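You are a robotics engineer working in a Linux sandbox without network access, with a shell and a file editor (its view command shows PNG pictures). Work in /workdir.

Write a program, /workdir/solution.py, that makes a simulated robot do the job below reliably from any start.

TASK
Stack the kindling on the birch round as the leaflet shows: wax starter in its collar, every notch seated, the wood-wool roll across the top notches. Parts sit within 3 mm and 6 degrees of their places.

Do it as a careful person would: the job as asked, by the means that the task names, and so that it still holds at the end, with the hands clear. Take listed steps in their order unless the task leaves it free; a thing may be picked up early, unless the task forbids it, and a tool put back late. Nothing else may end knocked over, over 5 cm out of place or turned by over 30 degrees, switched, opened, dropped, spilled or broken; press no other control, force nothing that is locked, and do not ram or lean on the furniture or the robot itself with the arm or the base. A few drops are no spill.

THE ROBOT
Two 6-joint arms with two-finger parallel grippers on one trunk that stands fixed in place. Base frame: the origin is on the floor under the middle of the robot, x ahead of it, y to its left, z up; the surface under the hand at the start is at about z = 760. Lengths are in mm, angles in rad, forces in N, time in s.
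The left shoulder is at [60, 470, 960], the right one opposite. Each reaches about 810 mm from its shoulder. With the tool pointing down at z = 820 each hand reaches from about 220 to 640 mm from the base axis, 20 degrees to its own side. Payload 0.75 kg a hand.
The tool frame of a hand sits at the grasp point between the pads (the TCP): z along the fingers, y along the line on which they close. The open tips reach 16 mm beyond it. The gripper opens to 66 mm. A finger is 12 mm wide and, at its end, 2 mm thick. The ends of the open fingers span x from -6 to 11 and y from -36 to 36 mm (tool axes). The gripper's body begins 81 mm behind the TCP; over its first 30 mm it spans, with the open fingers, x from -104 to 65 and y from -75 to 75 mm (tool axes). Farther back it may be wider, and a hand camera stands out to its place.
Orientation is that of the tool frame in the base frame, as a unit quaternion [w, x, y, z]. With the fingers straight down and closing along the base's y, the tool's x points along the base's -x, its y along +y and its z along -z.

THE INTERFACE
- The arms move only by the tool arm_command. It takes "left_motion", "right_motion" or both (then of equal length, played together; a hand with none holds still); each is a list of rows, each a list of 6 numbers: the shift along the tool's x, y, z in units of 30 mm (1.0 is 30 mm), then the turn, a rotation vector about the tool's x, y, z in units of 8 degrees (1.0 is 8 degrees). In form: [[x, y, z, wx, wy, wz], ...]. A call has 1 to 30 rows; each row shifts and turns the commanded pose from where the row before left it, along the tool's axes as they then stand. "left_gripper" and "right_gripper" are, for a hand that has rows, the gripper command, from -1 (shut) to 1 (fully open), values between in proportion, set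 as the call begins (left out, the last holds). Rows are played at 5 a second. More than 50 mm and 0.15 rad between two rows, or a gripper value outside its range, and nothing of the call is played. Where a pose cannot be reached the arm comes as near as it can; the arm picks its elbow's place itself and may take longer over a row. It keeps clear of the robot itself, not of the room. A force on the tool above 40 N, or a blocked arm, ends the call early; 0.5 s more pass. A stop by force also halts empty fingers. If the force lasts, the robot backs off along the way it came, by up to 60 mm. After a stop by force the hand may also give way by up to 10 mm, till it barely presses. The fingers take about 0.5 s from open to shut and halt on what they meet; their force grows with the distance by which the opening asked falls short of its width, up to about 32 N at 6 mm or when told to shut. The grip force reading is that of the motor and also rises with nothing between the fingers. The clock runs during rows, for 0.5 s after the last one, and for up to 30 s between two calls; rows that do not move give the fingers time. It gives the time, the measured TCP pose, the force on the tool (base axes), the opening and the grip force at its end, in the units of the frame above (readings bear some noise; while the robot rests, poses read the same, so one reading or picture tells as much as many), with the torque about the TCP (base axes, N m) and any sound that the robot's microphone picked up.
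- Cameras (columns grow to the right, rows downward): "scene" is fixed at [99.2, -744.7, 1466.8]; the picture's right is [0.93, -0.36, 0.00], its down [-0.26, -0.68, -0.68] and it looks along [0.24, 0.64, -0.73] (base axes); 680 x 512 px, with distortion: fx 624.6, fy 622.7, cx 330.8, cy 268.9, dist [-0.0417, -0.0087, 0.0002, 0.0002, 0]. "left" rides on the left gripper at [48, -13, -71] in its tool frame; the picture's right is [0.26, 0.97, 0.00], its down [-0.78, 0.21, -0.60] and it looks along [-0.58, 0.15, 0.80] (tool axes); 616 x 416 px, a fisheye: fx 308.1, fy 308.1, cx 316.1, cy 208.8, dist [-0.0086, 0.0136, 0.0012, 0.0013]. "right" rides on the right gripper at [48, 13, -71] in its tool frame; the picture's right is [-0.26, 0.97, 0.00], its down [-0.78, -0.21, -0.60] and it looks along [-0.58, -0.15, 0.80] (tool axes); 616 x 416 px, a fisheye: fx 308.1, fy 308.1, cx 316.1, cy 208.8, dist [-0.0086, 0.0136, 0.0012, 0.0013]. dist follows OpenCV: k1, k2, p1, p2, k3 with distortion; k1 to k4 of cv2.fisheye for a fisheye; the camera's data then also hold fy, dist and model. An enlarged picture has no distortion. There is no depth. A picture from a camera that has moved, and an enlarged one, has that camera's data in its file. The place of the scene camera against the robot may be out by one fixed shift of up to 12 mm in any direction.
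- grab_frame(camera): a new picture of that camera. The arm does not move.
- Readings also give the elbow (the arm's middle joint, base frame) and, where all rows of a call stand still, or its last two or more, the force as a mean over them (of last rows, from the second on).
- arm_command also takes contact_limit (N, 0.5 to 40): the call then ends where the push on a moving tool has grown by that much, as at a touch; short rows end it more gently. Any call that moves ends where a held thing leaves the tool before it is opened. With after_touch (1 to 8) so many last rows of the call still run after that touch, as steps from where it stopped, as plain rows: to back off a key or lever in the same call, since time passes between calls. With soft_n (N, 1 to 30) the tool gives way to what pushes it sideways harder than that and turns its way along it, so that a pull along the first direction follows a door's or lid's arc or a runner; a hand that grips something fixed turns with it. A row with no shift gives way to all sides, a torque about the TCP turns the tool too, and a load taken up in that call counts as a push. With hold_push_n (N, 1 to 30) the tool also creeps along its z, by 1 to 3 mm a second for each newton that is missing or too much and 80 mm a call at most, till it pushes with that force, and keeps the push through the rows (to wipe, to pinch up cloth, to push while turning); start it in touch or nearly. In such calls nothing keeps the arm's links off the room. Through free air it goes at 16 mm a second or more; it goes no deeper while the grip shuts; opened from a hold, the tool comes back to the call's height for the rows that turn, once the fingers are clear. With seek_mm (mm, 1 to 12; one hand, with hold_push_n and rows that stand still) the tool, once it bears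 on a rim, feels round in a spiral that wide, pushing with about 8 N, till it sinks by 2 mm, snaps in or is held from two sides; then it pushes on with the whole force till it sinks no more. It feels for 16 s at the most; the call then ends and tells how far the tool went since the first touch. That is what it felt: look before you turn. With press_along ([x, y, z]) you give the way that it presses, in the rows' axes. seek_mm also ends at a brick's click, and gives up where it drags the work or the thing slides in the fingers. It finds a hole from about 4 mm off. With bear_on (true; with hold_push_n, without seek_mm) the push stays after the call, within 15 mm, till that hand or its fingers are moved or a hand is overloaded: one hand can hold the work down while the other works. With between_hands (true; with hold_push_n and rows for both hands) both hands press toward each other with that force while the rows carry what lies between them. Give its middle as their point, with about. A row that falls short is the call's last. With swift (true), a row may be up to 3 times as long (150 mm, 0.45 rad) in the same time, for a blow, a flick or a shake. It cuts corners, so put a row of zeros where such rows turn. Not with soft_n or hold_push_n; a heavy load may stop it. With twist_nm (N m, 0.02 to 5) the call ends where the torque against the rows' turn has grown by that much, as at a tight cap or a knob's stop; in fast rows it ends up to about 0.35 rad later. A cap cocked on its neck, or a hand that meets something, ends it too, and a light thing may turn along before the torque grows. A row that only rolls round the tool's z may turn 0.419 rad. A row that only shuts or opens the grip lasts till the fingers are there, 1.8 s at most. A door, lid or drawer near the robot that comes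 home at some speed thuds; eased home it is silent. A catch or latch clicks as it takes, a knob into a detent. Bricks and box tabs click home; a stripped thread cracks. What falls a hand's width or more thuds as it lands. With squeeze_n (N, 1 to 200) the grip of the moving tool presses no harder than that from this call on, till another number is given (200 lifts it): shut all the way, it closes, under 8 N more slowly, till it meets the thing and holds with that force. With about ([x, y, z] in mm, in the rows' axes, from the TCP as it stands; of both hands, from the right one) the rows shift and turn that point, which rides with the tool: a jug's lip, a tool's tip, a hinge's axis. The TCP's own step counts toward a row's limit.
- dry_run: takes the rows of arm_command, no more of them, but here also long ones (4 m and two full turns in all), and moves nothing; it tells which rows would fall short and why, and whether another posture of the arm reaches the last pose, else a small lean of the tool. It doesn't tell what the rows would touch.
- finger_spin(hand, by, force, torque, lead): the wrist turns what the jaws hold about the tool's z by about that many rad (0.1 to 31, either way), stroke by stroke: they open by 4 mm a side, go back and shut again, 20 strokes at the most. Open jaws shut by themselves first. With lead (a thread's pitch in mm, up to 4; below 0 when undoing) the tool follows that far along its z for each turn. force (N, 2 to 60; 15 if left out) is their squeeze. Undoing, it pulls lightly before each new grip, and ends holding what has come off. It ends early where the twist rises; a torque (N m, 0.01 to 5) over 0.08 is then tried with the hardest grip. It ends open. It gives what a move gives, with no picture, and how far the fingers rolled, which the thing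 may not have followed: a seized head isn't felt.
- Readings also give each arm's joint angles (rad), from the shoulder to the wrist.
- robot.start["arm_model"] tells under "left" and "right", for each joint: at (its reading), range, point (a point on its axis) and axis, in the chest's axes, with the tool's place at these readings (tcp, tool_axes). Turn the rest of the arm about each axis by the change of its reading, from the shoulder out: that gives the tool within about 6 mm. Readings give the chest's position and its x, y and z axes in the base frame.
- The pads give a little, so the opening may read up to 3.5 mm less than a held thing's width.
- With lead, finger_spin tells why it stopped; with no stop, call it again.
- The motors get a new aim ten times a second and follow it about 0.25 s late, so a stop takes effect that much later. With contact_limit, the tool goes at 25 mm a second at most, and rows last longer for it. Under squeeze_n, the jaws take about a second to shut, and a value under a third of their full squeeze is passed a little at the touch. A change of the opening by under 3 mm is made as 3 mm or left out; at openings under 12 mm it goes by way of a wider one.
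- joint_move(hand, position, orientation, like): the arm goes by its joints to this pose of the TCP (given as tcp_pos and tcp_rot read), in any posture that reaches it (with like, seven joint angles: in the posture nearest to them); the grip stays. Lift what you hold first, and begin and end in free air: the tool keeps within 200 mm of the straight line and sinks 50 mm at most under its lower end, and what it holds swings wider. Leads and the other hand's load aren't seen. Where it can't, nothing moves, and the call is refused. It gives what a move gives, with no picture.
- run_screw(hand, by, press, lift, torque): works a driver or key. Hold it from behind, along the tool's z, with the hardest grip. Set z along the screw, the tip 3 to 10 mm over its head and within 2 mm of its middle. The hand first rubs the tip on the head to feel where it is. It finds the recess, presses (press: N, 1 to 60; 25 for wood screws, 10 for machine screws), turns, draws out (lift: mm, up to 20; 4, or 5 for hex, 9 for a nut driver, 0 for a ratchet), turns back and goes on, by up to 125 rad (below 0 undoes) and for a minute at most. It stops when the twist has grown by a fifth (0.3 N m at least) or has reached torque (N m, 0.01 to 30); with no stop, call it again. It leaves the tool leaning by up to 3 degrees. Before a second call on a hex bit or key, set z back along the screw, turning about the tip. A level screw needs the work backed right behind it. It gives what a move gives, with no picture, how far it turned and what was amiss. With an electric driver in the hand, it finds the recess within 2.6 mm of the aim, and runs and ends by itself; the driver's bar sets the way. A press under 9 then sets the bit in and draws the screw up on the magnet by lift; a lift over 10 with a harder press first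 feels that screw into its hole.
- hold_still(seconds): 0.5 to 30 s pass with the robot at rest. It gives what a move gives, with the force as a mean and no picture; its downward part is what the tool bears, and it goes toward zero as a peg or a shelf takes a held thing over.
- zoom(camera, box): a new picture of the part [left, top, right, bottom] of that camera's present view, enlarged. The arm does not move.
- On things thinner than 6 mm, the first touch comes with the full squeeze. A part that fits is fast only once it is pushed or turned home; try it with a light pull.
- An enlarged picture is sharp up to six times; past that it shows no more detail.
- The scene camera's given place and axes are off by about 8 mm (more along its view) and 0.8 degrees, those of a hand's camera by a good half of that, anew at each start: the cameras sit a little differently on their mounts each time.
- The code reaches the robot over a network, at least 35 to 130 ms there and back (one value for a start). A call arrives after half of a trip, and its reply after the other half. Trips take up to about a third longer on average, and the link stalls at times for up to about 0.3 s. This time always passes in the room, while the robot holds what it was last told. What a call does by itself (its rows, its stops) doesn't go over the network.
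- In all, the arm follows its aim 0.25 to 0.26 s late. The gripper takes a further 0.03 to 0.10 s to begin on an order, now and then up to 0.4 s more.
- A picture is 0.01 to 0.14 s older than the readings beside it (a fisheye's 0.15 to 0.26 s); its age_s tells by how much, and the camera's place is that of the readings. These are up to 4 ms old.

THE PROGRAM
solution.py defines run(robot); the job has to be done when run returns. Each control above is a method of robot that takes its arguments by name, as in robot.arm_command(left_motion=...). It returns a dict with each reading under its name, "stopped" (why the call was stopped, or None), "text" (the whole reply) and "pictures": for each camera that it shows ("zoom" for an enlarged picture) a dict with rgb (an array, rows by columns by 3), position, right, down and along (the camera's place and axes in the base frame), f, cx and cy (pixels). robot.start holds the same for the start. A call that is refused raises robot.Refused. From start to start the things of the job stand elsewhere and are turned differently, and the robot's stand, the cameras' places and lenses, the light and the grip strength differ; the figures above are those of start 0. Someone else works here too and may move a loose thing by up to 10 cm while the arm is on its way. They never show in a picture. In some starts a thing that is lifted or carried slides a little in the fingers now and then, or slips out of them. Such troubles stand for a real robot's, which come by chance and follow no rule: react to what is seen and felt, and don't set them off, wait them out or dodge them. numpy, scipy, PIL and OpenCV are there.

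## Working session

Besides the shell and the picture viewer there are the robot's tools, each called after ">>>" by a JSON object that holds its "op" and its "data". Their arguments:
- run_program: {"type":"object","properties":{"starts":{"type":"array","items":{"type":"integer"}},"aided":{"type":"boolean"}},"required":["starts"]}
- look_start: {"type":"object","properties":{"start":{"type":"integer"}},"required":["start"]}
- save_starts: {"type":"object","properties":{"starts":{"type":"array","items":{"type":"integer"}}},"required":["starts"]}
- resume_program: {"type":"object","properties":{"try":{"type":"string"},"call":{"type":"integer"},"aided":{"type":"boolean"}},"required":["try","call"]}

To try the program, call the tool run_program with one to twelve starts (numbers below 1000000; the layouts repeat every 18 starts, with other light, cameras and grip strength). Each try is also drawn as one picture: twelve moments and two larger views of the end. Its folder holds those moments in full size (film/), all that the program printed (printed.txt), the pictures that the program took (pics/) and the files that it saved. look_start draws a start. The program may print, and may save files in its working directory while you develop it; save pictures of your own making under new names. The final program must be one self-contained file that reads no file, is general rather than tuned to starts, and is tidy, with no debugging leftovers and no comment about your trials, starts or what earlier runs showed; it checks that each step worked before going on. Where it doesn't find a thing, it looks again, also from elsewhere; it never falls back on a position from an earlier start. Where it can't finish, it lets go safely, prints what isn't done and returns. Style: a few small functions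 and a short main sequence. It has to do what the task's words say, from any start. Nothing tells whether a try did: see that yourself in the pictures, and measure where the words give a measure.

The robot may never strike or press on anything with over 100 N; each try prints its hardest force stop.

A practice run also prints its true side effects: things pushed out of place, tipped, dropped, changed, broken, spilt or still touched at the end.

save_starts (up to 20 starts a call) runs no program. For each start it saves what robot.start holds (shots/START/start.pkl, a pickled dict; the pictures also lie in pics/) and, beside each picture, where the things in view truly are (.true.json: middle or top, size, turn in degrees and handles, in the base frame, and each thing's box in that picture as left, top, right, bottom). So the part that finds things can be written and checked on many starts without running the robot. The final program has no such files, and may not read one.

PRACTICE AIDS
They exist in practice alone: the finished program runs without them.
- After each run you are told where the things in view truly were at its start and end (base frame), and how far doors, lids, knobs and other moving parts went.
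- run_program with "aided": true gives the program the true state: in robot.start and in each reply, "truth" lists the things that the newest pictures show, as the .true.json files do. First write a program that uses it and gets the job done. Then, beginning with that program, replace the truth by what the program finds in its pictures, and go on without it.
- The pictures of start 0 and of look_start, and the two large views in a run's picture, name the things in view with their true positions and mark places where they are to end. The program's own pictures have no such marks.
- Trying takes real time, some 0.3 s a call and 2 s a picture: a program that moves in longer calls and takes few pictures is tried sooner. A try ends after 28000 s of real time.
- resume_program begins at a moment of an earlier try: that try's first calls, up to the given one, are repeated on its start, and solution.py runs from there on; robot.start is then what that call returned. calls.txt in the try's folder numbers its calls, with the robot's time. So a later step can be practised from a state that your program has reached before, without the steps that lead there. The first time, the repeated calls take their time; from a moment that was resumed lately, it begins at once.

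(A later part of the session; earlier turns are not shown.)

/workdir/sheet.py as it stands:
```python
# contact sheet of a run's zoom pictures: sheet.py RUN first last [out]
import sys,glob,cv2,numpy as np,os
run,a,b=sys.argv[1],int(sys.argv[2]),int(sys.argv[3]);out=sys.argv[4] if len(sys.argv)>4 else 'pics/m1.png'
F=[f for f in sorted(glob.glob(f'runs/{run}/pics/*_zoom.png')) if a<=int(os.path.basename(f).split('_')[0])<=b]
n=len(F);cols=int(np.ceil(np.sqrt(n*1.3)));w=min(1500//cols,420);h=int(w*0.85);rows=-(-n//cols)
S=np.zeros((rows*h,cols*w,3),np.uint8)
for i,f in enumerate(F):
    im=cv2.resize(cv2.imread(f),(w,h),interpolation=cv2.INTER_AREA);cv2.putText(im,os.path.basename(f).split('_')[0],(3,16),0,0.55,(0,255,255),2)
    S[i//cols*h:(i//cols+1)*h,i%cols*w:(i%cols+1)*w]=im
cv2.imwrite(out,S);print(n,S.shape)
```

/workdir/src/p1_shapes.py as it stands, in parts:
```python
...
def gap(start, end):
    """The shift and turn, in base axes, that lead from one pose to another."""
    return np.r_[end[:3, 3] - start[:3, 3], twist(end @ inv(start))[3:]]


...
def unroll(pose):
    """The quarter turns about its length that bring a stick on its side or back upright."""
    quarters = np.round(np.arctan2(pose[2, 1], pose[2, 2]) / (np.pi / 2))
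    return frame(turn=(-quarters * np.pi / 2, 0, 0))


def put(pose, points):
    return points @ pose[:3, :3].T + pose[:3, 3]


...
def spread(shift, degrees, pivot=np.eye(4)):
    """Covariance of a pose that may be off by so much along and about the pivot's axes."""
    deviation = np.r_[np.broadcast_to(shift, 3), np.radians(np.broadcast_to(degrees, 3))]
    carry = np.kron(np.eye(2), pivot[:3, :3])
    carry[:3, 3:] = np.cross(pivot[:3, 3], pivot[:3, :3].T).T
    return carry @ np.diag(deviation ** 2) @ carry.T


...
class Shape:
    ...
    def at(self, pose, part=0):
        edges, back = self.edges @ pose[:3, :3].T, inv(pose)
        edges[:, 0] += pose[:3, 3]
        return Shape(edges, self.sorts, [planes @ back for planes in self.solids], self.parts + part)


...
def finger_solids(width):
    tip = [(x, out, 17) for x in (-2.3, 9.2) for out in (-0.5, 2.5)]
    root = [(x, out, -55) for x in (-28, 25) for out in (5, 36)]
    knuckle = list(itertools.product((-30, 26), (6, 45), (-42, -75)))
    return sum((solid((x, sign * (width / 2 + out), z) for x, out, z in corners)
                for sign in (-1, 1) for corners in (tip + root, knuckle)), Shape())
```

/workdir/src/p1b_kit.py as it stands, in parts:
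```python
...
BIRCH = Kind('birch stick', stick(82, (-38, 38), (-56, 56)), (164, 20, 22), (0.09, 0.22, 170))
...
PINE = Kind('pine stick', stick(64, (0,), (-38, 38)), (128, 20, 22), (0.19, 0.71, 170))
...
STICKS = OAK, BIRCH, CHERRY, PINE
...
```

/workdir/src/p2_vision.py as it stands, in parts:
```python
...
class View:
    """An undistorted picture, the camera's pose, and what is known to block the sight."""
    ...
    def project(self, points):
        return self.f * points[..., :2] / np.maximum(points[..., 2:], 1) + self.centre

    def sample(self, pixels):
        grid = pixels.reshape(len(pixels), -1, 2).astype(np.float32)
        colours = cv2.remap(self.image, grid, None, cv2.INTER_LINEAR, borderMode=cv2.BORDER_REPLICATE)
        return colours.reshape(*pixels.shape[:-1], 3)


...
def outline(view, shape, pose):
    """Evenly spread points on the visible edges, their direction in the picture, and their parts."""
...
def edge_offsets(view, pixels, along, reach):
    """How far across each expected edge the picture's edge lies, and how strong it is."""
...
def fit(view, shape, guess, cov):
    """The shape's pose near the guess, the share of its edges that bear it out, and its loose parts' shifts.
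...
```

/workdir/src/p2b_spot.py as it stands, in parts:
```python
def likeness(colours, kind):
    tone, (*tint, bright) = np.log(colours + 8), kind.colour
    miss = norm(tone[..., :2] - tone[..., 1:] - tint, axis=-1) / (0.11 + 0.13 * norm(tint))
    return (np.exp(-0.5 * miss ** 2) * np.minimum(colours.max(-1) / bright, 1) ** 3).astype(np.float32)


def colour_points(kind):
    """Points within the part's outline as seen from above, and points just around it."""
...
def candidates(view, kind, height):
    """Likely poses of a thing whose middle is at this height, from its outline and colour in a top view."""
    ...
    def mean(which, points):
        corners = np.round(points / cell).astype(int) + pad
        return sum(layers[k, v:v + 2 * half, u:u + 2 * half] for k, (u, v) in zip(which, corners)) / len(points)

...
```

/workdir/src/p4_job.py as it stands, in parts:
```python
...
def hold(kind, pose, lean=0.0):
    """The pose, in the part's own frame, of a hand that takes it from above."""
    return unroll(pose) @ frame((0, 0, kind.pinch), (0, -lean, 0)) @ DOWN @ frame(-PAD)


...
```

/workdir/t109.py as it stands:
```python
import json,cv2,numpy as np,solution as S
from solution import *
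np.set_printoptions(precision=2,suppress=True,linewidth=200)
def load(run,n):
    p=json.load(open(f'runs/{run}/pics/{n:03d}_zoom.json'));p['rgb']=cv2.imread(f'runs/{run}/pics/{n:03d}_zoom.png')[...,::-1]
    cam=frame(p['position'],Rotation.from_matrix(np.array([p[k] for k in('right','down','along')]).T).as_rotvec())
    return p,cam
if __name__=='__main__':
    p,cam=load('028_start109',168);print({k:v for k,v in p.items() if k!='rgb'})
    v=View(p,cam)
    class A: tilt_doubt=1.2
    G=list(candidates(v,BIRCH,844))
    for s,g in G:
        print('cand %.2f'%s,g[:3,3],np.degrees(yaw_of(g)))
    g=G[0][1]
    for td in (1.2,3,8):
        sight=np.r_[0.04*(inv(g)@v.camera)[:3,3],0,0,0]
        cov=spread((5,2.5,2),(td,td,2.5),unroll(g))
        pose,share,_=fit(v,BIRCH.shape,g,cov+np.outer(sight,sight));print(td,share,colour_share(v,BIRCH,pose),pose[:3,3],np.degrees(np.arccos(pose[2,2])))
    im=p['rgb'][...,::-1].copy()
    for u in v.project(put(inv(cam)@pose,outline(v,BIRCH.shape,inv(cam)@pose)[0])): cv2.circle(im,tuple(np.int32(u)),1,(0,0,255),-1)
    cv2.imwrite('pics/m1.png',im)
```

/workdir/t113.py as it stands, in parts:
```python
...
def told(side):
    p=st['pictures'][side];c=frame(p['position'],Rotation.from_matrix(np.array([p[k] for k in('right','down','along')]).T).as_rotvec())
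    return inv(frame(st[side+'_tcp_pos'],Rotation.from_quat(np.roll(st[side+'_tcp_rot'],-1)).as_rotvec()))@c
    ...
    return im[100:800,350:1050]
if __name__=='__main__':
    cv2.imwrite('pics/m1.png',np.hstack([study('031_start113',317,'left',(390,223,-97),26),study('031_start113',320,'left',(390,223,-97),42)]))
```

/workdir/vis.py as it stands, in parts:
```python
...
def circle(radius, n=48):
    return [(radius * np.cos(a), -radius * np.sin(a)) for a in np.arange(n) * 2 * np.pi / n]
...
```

>>> {"op": "run_program", "data": {"starts": [127,19,129], "aided": true}}

```text
start 127: the program ran to its end; ended at 646 s after 531 calls; force stops 0; side effects: none; picture: runs/038_start127/film.png
truly, at the start (base frame, mm): birch round middle [415.0, 121.0, 784.0], turned -91.0 degrees; notched oak stick middle [368.0, 518.0, 776.0], turned 179.0 degrees; notched oak stick middle [370.0, -215.0, 776.0], turned -180.0 degrees; notched birch stick middle [370.0, -268.0, 776.0], turned -180.0 degrees; notched birch stick middle [366.0, 413.0, 776.0], turned 179.0 degrees; notched cherry stick middle [367.0, 465.0, 776.0], turned 179.0 degrees; notched cherry stick middle [370.0, -109.0, 776.0], turned -180.0 degrees; notched pine stick middle [370.0, -162.0, 776.0], turned -180.0 degrees; notched pine stick middle [364.0, 360.0, 776.0], turned 179.0 degrees; wax starter middle [333.0, 304.0, 777.0], turned 89.0 degrees; wood-wool roll middle [370.0, -54.0, 779.0], turned 90.0 degrees; black kindling tray middle [370.0, -160.0, 765.0], turned -90.0 degrees; green kindling tray middle [366.0, 411.0, 765.0], turned -91.0 degrees; remote power key middle [550.0, 472.0, 784.0], slid to -0.0 (shut 0.0, open 2.0); remote louder key middle [584.0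, 470.0, 784.0], slid to -0.0 (shut 0.0, open 2.0); remote channel key middle [584.0, 490.0, 784.0], slid to -0.0 (shut 0.0, open 2.0)
truly, at the end (base frame, mm): birch round middle [415.0, 121.0, 784.0], turned -91.0 degrees; notched oak stick middle [371.0, 520.0, 776.0], turned 179.0 degrees; notched oak stick middle [373.0, -250.0, 776.0], turned 177.0 degrees; notched birch stick middle [371.0, -271.0, 776.0], turned 178.0 degrees; notched birch stick middle [367.0, 413.0, 776.0], turned 179.0 degrees; notched cherry stick middle [370.0, 474.0, 775.0], turned 179.0 degrees; notched cherry stick middle [372.0, -126.0, 776.0], turned -175.0 degrees; notched pine stick middle [374.0, -201.0, 775.0], turned -177.0 degrees; notched pine stick middle [366.0, 351.0, 775.0], turned -177.0 degrees; wax starter middle [335.0, 305.0, 777.0], turned 89.0 degrees; wood-wool roll middle [371.0, -54.0, 779.0], turned 90.0 degrees; green kindling tray middle [367.0, 411.0, 765.0], turned -91.0 degrees; orange t-shirt middle [366.0, -476.0, 803.0], its own corners (two of the hem, then the upper outer ends) [[409.0, -395.0, 768.0], [436.0, -562.0, 778.0], [383.0, -540.0, 767.0], [366.0, -441.0, 767.0]], the middle of its top edge [308.0, -563.0, 773.0], 19% lying open; flat t-shirt basket middle [380.0, -465.0, 775.0], turned 90.0 degrees; remote power key middle [550.0, 472.0, 784.0], slid to -0.0 (shut 0.0, open 2.0); left table drawer middle [410.0, 500.0, 650.0], slid to 0.0 (shut 0.0, open 330.0)
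truly, parts that move: remote power key slides from 0 (shut) to 2 (open) mm: -0 at the start, -0 to -0 on the way, -0 at the end; remote louder key slides from 0 (shut) to 2 (open) mm: -0 at the start, -0 to -0 on the way, -0 at the end; remote channel key slides from 0 (shut) to 2 (open) mm: -0 at the start, -0 to -0 on the way, -0 at the end; right table drawer slides from 0 (shut) to 330 (open) mm: 0 at the start, 0 to 0 on the way, 0 at the end; left table drawer slides from 0 (shut) to 330 (open) mm: 0 at the start, 0 to 0 on the way, 0 at the end
real 680 s steps 0 mishaps 0

start 19: the program ran to its end; ended at 612 s after 532 calls; force stops 0; side effects: none; picture: runs/038_start19/film.png
truly, at the start (base frame, mm): birch round middle [415.0, 121.0, 784.0], turned -91.0 degrees; notched oak stick middle [368.0, 518.0, 776.0], turned 179.0 degrees; notched oak stick middle [370.0, -215.0, 776.0], turned -180.0 degrees; notched birch stick middle [370.0, -268.0, 776.0], turned -180.0 degrees; notched birch stick middle [366.0, 413.0, 776.0], turned 179.0 degrees; notched cherry stick middle [367.0, 465.0, 776.0], turned 179.0 degrees; notched cherry stick middle [370.0, -109.0, 776.0], turned -180.0 degrees; notched pine stick middle [370.0, -162.0, 776.0], turned -180.0 degrees; notched pine stick middle [364.0, 360.0, 776.0], turned 179.0 degrees; wax starter middle [333.0, 304.0, 777.0], turned 89.0 degrees; wood-wool roll middle [370.0, -54.0, 779.0], turned 90.0 degrees; black kindling tray middle [370.0, -160.0, 765.0], turned -90.0 degrees; green kindling tray middle [366.0, 411.0, 765.0], turned -91.0 degrees; remote power key middle [550.0, 472.0, 784.0], slid to -0.0 (shut 0.0, open 2.0); teaspoon middle [590.0, -240.0, 767.0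], turned 170.0 degrees; remote louder key middle [584.0, 470.0, 784.0], slid to -0.0 (shut 0.0, open 2.0)
truly, at the end (base frame, mm): birch round middle [415.0, 121.0, 784.0], turned -91.0 degrees; notched oak stick middle [370.0, 519.0, 776.0], turned 179.0 degrees; notched oak stick middle [370.0, -243.0, 776.0], turned 177.0 degrees; notched birch stick middle [371.0, -268.0, 776.0], turned -180.0 degrees; notched birch stick middle [368.0, 432.0, 776.0], turned -177.0 degrees; notched cherry stick middle [365.0, 461.0, 776.0], turned 176.0 degrees; notched cherry stick middle [368.0, -125.0, 776.0], turned 170.0 degrees; notched pine stick middle [365.0, -189.0, 776.0], turned -179.0 degrees; notched pine stick middle [363.0, 368.0, 775.0], turned -170.0 degrees; wax starter middle [334.0, 305.0, 777.0], turned 89.0 degrees; wood-wool roll middle [371.0, -54.0, 779.0], turned 90.0 degrees; green kindling tray middle [367.0, 411.0, 765.0], turned -91.0 degrees; orange t-shirt middle [366.0, -476.0, 803.0], its own corners (two of the hem, then the upper outer ends) [[409.0, -395.0, 768.0], [436.0, -562.0, 778.0], [383.0, -540.0, 767.0], [366.0, -441.0, 767.0]], the middle of its top edge [308.0, -563.0, 773.0], 19% lying open; flat t-shirt basket middle [380.0, -465.0, 775.0], turned 90.0 degrees; remote power key middle [550.0, 472.0, 784.0], slid to -0.0 (shut 0.0, open 2.0); left table drawer middle [410.0, 500.0, 650.0], slid to 0.0 (shut 0.0, open 330.0)
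truly, parts that move: remote power key slides from 0 (shut) to 2 (open) mm: -0 at the start, -0 to -0 on the way, -0 at the end; remote louder key slides from 0 (shut) to 2 (open) mm: -0 at the start, -0 to -0 on the way, -0 at the end; remote channel key slides from 0 (shut) to 2 (open) mm: -0 at the start, -0 to -0 on the way, -0 at the end; left table drawer slides from 0 (shut) to 330 (open) mm: 0 at the start, 0 to 0 on the way, 0 at the end
real 655 s steps 0 mishaps 0

start 129: the program ran to its end; ended at 651 s after 526 calls; force stops 1, the hardest at 40 N; side effects: none; picture: runs/038_start129/film.png
truly, at the start (base frame, mm): birch round middle [476.0, 117.0, 784.0], turned -93.0 degrees; notched oak stick middle [470.0, 518.0, 776.0], turned -180.0 degrees; notched oak stick middle [468.0, -213.0, 776.0], turned -180.0 degrees; notched birch stick middle [468.0, -266.0, 776.0], turned -180.0 degrees; notched birch stick middle [470.0, 412.0, 776.0], turned -180.0 degrees; notched cherry stick middle [470.0, 465.0, 776.0], turned -180.0 degrees; notched cherry stick middle [468.0, -107.0, 776.0], turned -180.0 degrees; notched pine stick middle [468.0, -160.0, 776.0], turned -180.0 degrees; notched pine stick middle [470.0, 359.0, 776.0], turned -180.0 degrees; wax starter middle [440.0, 303.0, 777.0], turned 90.0 degrees; wood-wool roll middle [468.0, -52.0, 779.0], turned 90.0 degrees; black kindling tray middle [468.0, -158.0, 765.0], turned -90.0 degrees; right table drawer middle [510.0, -200.0, 650.0], slid to 0.0 (shut 0.0, open 330.0); green kindling tray middle [470.0, 410.0, 765.0], turned -90.0 degrees; teaspoon middle [690.0, -240.0, 767.0], turned 170.0 degrees; orange t-shirt middle [466.0, -476.0, 803.0], its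 own corners (two of the hem, then the upper outer ends) [[509.0, -395.0, 768.0], [535.0, -563.0, 778.0], [482.0, -541.0, 767.0], [465.0, -441.0, 767.0]], the middle of its top edge [408.0, -564.0, 773.0], 19% lying open
truly, at the end (base frame, mm): birch round middle [476.0, 117.0, 784.0], turned -93.0 degrees; notched oak stick middle [472.0, 518.0, 776.0], turned 180.0 degrees; notched oak stick middle [468.0, -229.0, 776.0], turned 178.0 degrees; notched birch stick middle [468.0, -266.0, 776.0], turned 180.0 degrees; notched birch stick middle [472.0, 412.0, 776.0], turned 180.0 degrees; notched cherry stick middle [472.0, 455.0, 776.0], turned 177.0 degrees; notched cherry stick middle [441.0, -101.0, 775.0], turned -174.0 degrees; notched pine stick middle [470.0, -172.0, 776.0], turned -179.0 degrees; notched pine stick middle [471.0, 358.0, 775.0], turned -174.0 degrees; wax starter middle [442.0, 303.0, 777.0], turned 90.0 degrees; wood-wool roll middle [468.0, -52.0, 779.0], turned 90.0 degrees; green kindling tray middle [472.0, 410.0, 765.0], turned -90.0 degrees; orange t-shirt middle [466.0, -476.0, 803.0], its own corners (two of the hem, then the upper outer ends) [[509.0, -395.0, 768.0], [535.0, -563.0, 778.0], [482.0, -541.0, 767.0], [465.0, -441.0, 767.0]], the middle of its top edge [408.0, -564.0, 773.0], 19% lying open; remote power key middle [650.0, 472.0, 784.0], slid to -0.0 (shut 0.0, open 2.0); left table drawer middle [510.0, 500.0, 650.0], slid to 0.0 (shut 0.0, open 330.0); flat t-shirt basket middle [480.0, -465.0, 775.0], turned 90.0 degrees
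truly, parts that move: right table drawer slides from 0 (shut) to 330 (open) mm: 0 at the start, 0 to 0 on the way, 0 at the end; left table drawer slides from 0 (shut) to 330 (open) mm: 0 at the start, 0 to 0 on the way, 0 at the end; remote power key slides from 0 (shut) to 2 (open) mm: -0 at the start, -0 to -0 on the way, -0 at the end; remote louder key slides from 0 (shut) to 2 (open) mm: -0 at the start, -0 to -0 on the way, -0 at the end; remote channel key slides from 0 (shut) to 2 (open) mm: -0 at the start, -0 to -0 on the way, -0 at the end
real 723 s steps 0 mishaps 0
```

```bash
cd /workdir && cp final_v4.py solution.py; cat runs/038_*/rolls.txt | sort | awk -F'|' '{split($1,a," "); if (a[2] ~ /->(8|9)[0-9]$/ && a[2] ~ /^[0-9]->/ || a[2] ~ /^(8|9)[0-9]->[0-9]$/) print $1; else print $0}'
```

```text
F 0->90 l cher way +1 dy 12 dx -1 touch y1.5 z1.0  
F 0->90 l cher way +1 dy 12 dx 2 touch y-0.0 z0.4  
F 0->90 l cher way +1 dy 13 dx 0 touch y0.5 z0.3  
F 0->90 l pine way -1 dy 11 dx 0 touch y-0.2 z1.1  
F 0->90 l pine way -1 dy 6 dx 0 touch y-0.7 z0.7  
F 0->90 r cher way +1 dy 7 dx -1 touch y0.2 z0.3  
F 0->90 r cher way +1 dy 7 dx 1 touch y0.2 z0.5  
F 0->90 r cher way +1 dy 8 dx -2 touch y0.3 z1.6  
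F 0->90 r pine way -1 dy 12 dx 1 touch y0.0 z0.1  
F 0->90 r pine way -1 dy 12 dx 1 touch y0.0 z0.4  
F 0->90 r pine way -1 dy 15 dx 2 touch y0.2 z0.6  
F 90->0 l cher way -1 dy 14 dx -0 touch y-1.0 z0.6  
F 90->0 l cher way -1 dy 17 dx -4 touch y-0.4 z0.6  
F 90->0 l cher way -1 dy 19 dx 1 touch y0.2 z1.4  
F 90->0 l pine way +1 dy 15 dx 1 touch y0.2 z0.6  
F 90->0 l pine way +1 dy 17 dx -2 touch y0.8 z1.1  
F 90->0 r cher way -1 dy 13 dx 1 touch y-0.1 z1.3  
F 90->0 r cher way -1 dy 13 dx 1 touch y-1.1 z0.8  
F 90->0 r pine way +1 dy 10 dx -1 touch y-0.3 z0.8  
F 90->0 r pine way +1 dy 10 dx 0 touch y-1.2 z0.3  
F 90->0 r pine way +1 dy 9 dx -0 touch y2.2 z1.1  
F 90->90 l pine way +1 dy 0 dx 1 touch y-0.1 z0.5  | 0/0/12 0/0/11 0/0/10 0/0/10 1/0/13 16/-1/2 20/-5/2 24/-8/3 28/-11/3 32/-14/4
F 90->90 l pine way +1 dy 0 dx 1 touch y0.4 z0.3  | 0/0/12 0/0/12 0/-0/11 0/0/10 2/0/14 14/-1/2 21/-4/2 25/-7/4 28/-11/3 32/-13/3
F 90->90 r cher way -1 dy -0 dx 0 touch y1.7 z0.9  | 0/0/9 0/0/10 0/0/9 3/0/10 6/1/12 9/0/16 22/-12/2 23/-16/2 26/-20/5 27/-20/4 28/-20/3 31/-20/3
G 0->0 l cher way +1 dy 0 dx 1 touch y-0.7 z1.1  | 0/0/10 0/0/9 0/-0/10 0/-0/10 0/-0/11 1/0/11 4/0/13 25/-3/2 28/-5/3 32/-8/3
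G 0->0 l pine way -1 dy -4 dx 1 touch y-0.5 z0.4  | 0/0/11 -0/0/11 0/0/12 0/0/13 9/1/11 20/-2/8 20/-8/3 22/-12/3 25/-16/2 28/-19/2 31/-18/2
G 0->0 r pine way -1 dy -0 dx -0 touch y-1.0 z1.5  | 0/0/4 0/-0/9 0/-0/7 1/0/6 5/2/8 7/1/9 9/2/13 24/-9/2 28/-13/2 30/-15/2 34/-18/2
G 0->0 r pine way -1 dy -0 dx -1 touch y-0.6 z0.5  | 0/0/9 0/0/11 0/0/9 0/0/8 3/1/9 9/1/1 20/-5/2 24/-9/2 27/-12/2 31/-16/2
G 0->90 l cher way +1 dy 10 dx 0 touch y2.1 z0.5  
G 0->90 l cher way +1 dy 12 dx 0 touch y0.9 z0.8  
G 0->90 l pine way -1 dy 10 dx -1 touch y0.5 z0.6  
G 0->90 l pine way -1 dy 10 dx 0 touch y-0.7 z0.7  
G 0->90 l pine way -1 dy 12 dx 1 touch y-0.3 z1.0  
G 0->90 r cher way +1 dy 8 dx -1 touch y1.6 z1.0  
G 0->90 r cher way +1 dy 9 dx -0 touch y0.0 z0.9  
G 0->90 r cher way +1 dy 9 dx -1 touch y-0.2 z0.6  
G 0->90 r pine way -1 dy 13 dx 1 touch y0.6 z0.5  
G 0->90 r pine way -1 dy 15 dx -1 touch y0.4 z0.4  
G 90->0 l cher way -1 dy 16 dx -5 touch y0.4 z1.3  
G 90->0 l pine way +1 dy 13 dx 1 touch y-0.4 z0.8  
G 90->0 r cher way -1 dy 13 dx -0 touch y-0.4 z0.7  
G 90->0 r cher way -1 dy 13 dx 2 touch y-0.2 z0.9  
G 90->0 r cher way -1 dy 13 dx 2 touch y-0.9 z0.9  
G 90->0 r pine way +1 dy 10 dx -2 touch y0.4 z0.7  
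G 90->0 r pine way +1 dy 8 dx -0 touch y0.1 z0.5  
G 90->90 l cher way -1 dy -0 dx 0 touch y-0.4 z0.9  | 0/0/12 -0/-0/15 0/-0/17 0/0/14 1/0/16 15/-2/3 20/-5/2 24/-8/2 27/-11/3 31/-14/2
G 90->90 l cher way -1 dy -0 dx 1 touch y0.5 z0.9  | 0/0/13 0/0/13 0/0/13 0/0/13 0/0/12 0/0/13 0/0/14 1/0/16 20/-1/2 29/-5/2 32/-8/2
G 90->90 l pine way +1 dy 0 dx -0 touch y0.8 z1.2  | 0/0/9 0/-0/11 0/0/10 0/0/9 3/1/11 19/-2/2 21/-6/3 25/-8/2 27/-12/2 31/-15/3
G 90->90 l pine way +1 dy 0 dx 1 touch y0.2 z0.5  | 0/0/7 0/-0/9 0/-0/9 0/-0/8 3/1/10 17/-0/2 21/-3/2 24/-7/4 28/-10/2 31/-13/3
G 90->90 l pine way +1 dy 1 dx 1 touch y-0.3 z0.6  | 0/0/13 -0/-0/14 0/-0/13 0/-0/13 0/-0/10 4/0/14 21/-3/3 24/-6/3 28/-9/3 31/-12/2
G 90->90 r pine way +1 dy -4 dx 0 touch y-1.3 z0.5  | 0/0/12 0/0/10 0/0/9 0/0/10 9/0/8 19/-0/8 22/-8/2 21/-13/2 24/-17/2 28/-20/2 31/-20/1
H 0->90 l cher way +1 dy 11 dx 1 touch y0.7 z0.2  
H 0->90 l cher way +1 dy 12 dx 1 touch y0.8 z0.6  
H 0->90 l cher way +1 dy 14 dx -1 touch y0.5 z0.9  
H 0->90 l pine way -1 dy 11 dx -0 touch y-1.0 z0.8  
H 0->90 l pine way -1 dy 8 dx -0 touch y-0.4 z0.2  
H 0->90 r cher way +1 dy 4 dx 0 touch y0.4 z0.8  
H 0->90 r cher way +1 dy 5 dx -1 touch y-0.4 z0.7  
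H 0->90 r cher way +1 dy 7 dx -0 touch y-0.4 z0.8  
H 0->90 r pine way -1 dy 15 dx 1 touch y-0.8 z0.8  
H 0->90 r pine way -1 dy 17 dx 0 touch y-0.7 z1.6  
H 0->90 r pine way -1 dy 20 dx 4 touch y-0.4 z0.7  
H 90->0 l cher way -1 dy 12 dx -3 touch y0.5 z0.6  
H 90->0 l cher way -1 dy 13 dx -1 touch y-1.0 z0.7  
H 90->0 l cher way -1 dy 17 dx 2 touch y-0.0 z1.0  
H 90->0 l pine way +1 dy 16 dx -2 touch y1.1 z0.4  
H 90->0 r cher way -1 dy 13 dx -1 touch y0.2 z0.7  
H 90->0 r cher way -1 dy 16 dx 2 touch y-0.8 z0.8 STOP 
H 90->0 r cher way -1 dy 18 dx 2 touch y0.4 z0.7  
H 90->0 r pine way +1 dy 10 dx -1 touch y-0.2 z0.6  
H 90->0 r pine way +1 dy 10 dx -1 touch y-0.6 z1.0  
H 90->90 l pine way +1 dy 0 dx 1 touch y0.3 z0.3  | 0/0/17 0/0/15 0/0/15 0/0/14 1/-0/15 8/1/19 21/-6/3 26/-11/2 28/-15/3 31/-15/3
```

```bash
cd /workdir && cmp solution.py final_v4.py && ls runs/033_start129/pics | grep zoom.png | sed 's/_zoom.png//' | tr '\n' ' ' && python sheet.py 033_start129 140 260 pics/m1.png
```

```text
005 008 010 014 017 019 023 026 029 037 040 045 049 053 056 064 067 077 081 085 089 096 105 109 116 119 126 129 134 137 144 154 156 160 163 165 168 170 172 175 177 181 187 190 199 202 209 212 219 221 229 232 239 241 248 252 258 261 264 271 274 281 284 286 293 297 303 306 311 315 319 321 326 328 331 334 337 339 342 345 347 350 352 354 357 359 362 364 367 369 373 375 377 379 381 384 387 389 392 394 397 400 402 406 409 411 414 416 419 421 424 426 428 431 433 436 438 440 443 446 452 456 461 464 467 470 476 485 488 494 497 505 508 511 515 521 524 528 531 535 538 544 553 555 557 560 566 569 572 575 579 581 585 587 590 592 596 598 601 603 605 608 610 612 615 617 621 623 625 627 630 632 634 636 638 641 643 646 649 651 654 656 659 661 665 667 670 672 674 677 679 681 684 686 688 690 693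 696 698 700 27 (1060, 1500, 3)
```

View /workdir/pics/m1.png

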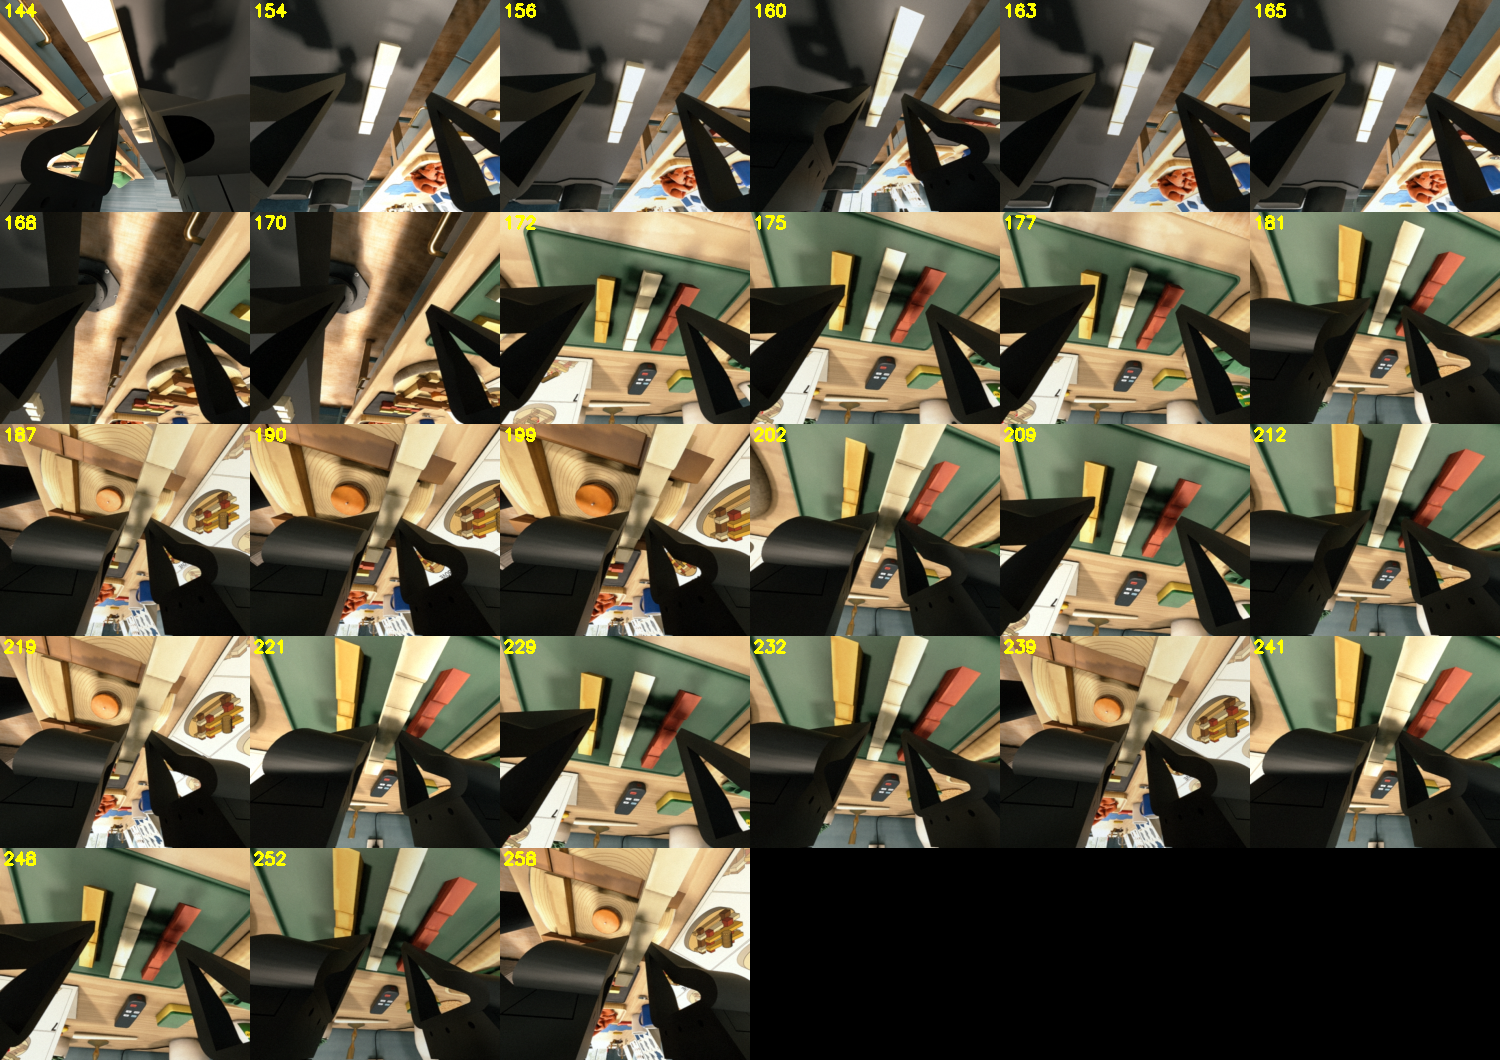

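```bash
cd /workdir && python sheet.py 033_start129 485 590 pics/m1.png
```

```text
28 (724, 1498, 3)
```

View /workdir/pics/m1.png

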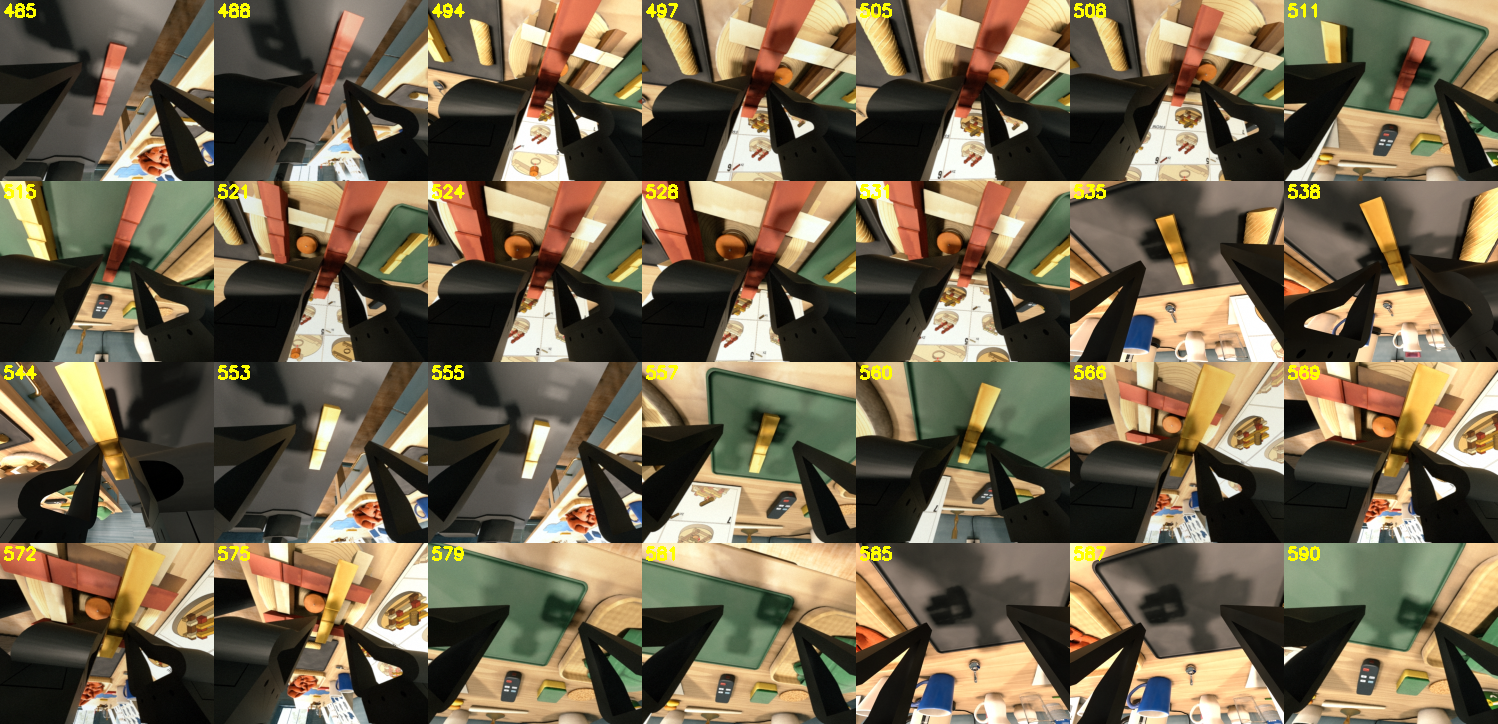

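```bash
cd /workdir && cat > t129.py <<'E'
from t113 import *
class A: tilt_doubt=1.2
def view_of(run,n,side,w):
    p,cam=load(run,n);hand=cam@inv(told(side));return p,View(p,cam,finger_solids(w).at(hand)),hand
def dots(p,v,shape,pose):
    im=p['rgb'][...,::-1].copy()
    pts,along,_=outline(v,shape,inv(v.camera)@pose);px=v.project(put(inv(v.camera)@pose,pts));off,st=edge_offsets(v,px,along,1)
    hit=(st>0.012)&(abs(off)<0.7+0.15*v.f/put(inv(v.camera)@pose,pts)[:,2])
    for u,h in zip(px,hit): cv2.circle(im,tuple(np.int32(u)),1,(0,255,0) if h else (0,0,255),-1)
    return im
if __name__=='__main__':
    ims=[]
    for n,kind,w in ((553,PINE,66),(555,PINE,66),(154,BIRCH,66),(156,BIRCH,66),(160,BIRCH,36),(163,BIRCH,66),(165,BIRCH,66)):
        p,v,hand=view_of('033_start129',n,'left',w)
        G=list(candidates(v,kind,844));g=G[0][1]
        sight=np.r_[0.04*(inv(g)@v.camera)[:3,3],0,0,0]
        pose,share,_=fit(v,kind.shape,g,spread((5,2.5,2),(3,3,2.5),unroll(g))+np.outer(sight,sight))
        pts=colour_points(kind)[0];col=v.sample(v.project(put(inv(v.camera)@pose,np.c_[pts,np.full(len(pts),8.8)]))[:,None])[:,0]
        print(n,kind.name,'cand %.2f'%G[0][0],'share %.2f'%share,pose[:3,3],'colour',[round(float(likeness(col,k).mean()),2) for k in STICKS],np.median(col,0),'clipped',(col.max(1)>248).mean())
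        ims.append(dots(p,v,kind.shape,pose)[0:500,230:480])
    cv2.imwrite('pics/m1.png',np.hstack(ims))
E
python t129.py
```

```text
553 pine stick cand 0.79 share 0.89 [118.66  -3.41 851.47] colour [0.08, 0.47, 0.0, 0.13] [249.56 253.51 211.  ] clipped 1.0
555 pine stick cand 0.74 share 0.87 [119.71  -3.14 852.11] colour [0.05, 0.46, 0.0, 0.06] [250.22 253.98 231.29] clipped 1.0
154 birch stick cand 0.75 share 0.51 [118.1    2.78 858.03] colour [0.02, 0.37, 0.0, 0.01] [253.63 254.36 253.67] clipped 0.8333333333333334
156 birch stick cand 0.71 share 0.58 [179.75  51.66 840.62] colour [0.41, 0.14, 0.05, 0.06] [96.32 65.26 39.78] clipped 0.0
160 birch stick cand 0.98 share 0.87 [119.47  -3.43 850.15] colour [0.05, 0.49, 0.0, 0.02] [235.48 237.29 215.02] clipped 0.0
163 birch stick cand 0.78 share 0.28 [117.08  -0.93 856.23] colour [0.01, 0.33, 0.0, 0.01] [225.28 230.79 230.7 ] clipped 0.0
165 birch stick cand 0.71 share 0.75 [117.71   0.53 856.85] colour [0.01, 0.28, 0.0, 0.0] [245.36 251.2  254.09] clipped 0.9166666666666666
```

View /workdir/pics/m1.png

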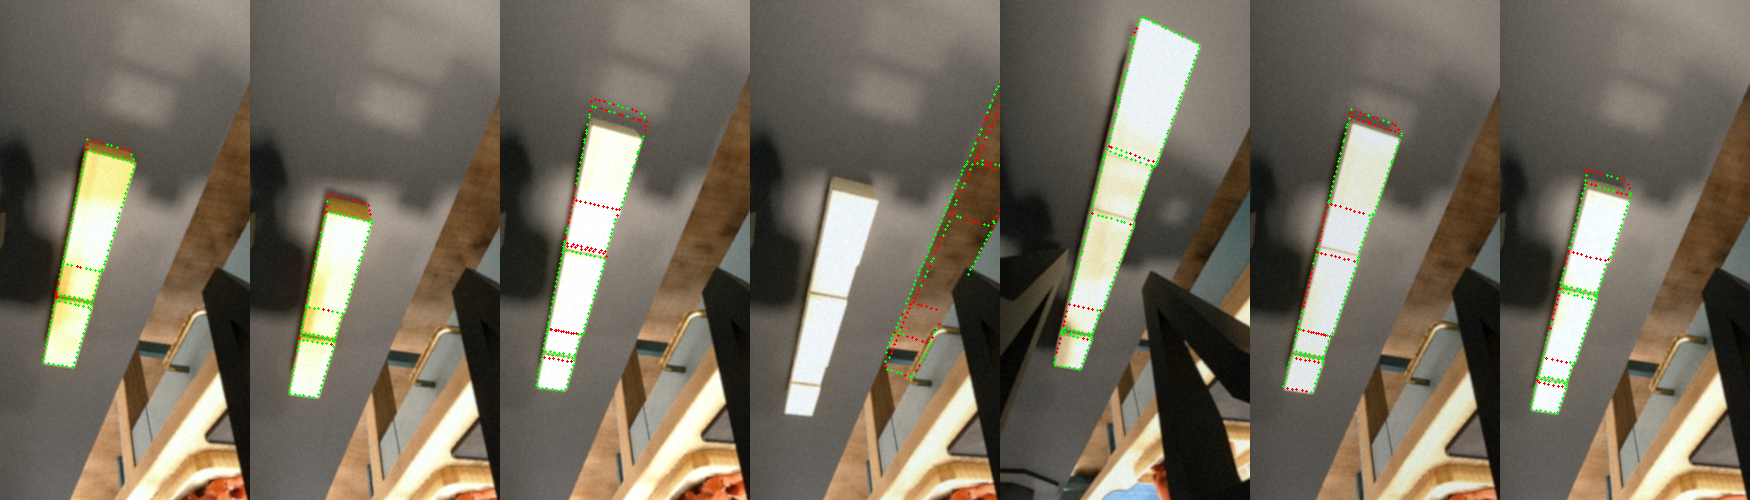

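```bash
cd /workdir && cat > t129b.py <<'E'
from t129 import *
ims=[]
for n in (187,190,199,219,239,258):
    p,v,hand=view_of('033_start129',n,'left',19)
    held=inv(hold(BIRCH,np.eye(4)));out=[]
    pose=hand@held
    for s,d in ((5,3),(2,1.5),(1,1)):
        pose,share,_=fit(v,BIRCH.shape,pose,spread(s,d));out.append(round(share,2))
    print(n,out,gap(held,inv(hand)@pose))
    im=dots(p,v,BIRCH.shape,pose);ims.append(np.vstack([p['rgb'][0:440,380:630,::-1],im[0:440,380:630]]))
cv2.imwrite('pics/m1.png',np.hstack(ims))
E
python t129b.py
```

```text
187 [np.float64(0.81), np.float64(0.38), np.float64(0.4)] [ 5.47  1.92  3.68 -0.01 -0.04  0.01]
190 [np.float64(0.81), np.float64(0.53), np.float64(0.57)] [ 5.49  1.93  3.64 -0.01 -0.04  0.01]
199 [np.float64(0.83), np.float64(0.57), np.float64(0.57)] [ 5.56  1.87  3.53 -0.01 -0.02  0.01]
219 [np.float64(0.77), np.float64(0.75), np.float64(0.76)] [ 3.37  2.08  1.26 -0.02  0.01 -0.  ]
239 [np.float64(0.8), np.float64(0.79), np.float64(0.8)] [ 2.91  2.04 -0.17 -0.01 -0.    0.01]
258 [np.float64(0.79), np.float64(0.79), np.float64(0.79)] [ 2.21  2.07  2.63 -0.01  0.02  0.  ]
```

View /workdir/pics/m1.png

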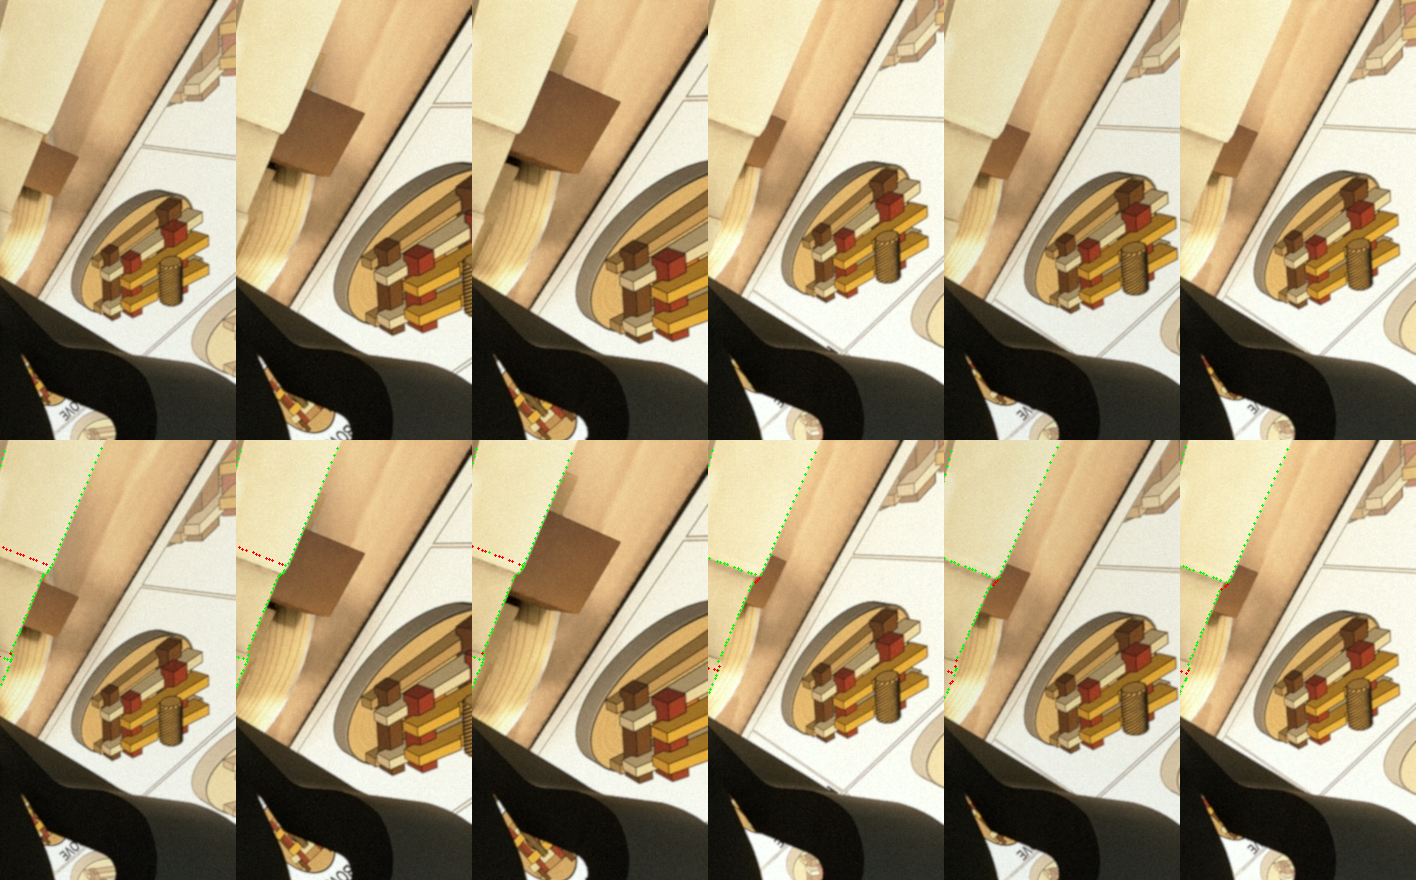

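```bash
cd /workdir && sed -i 's/380:630/260:490/g' t129b.py && python t129b.py >/dev/null && python - <<'E'
import cv2
im=cv2.imread('/workdir/pics/m1.png');cv2.imwrite('/workdir/pics/m1.png',cv2.resize(im,None,fx=1.25,fy=1.25,interpolation=cv2.INTER_CUBIC))
E
```

```text
(no output)
```

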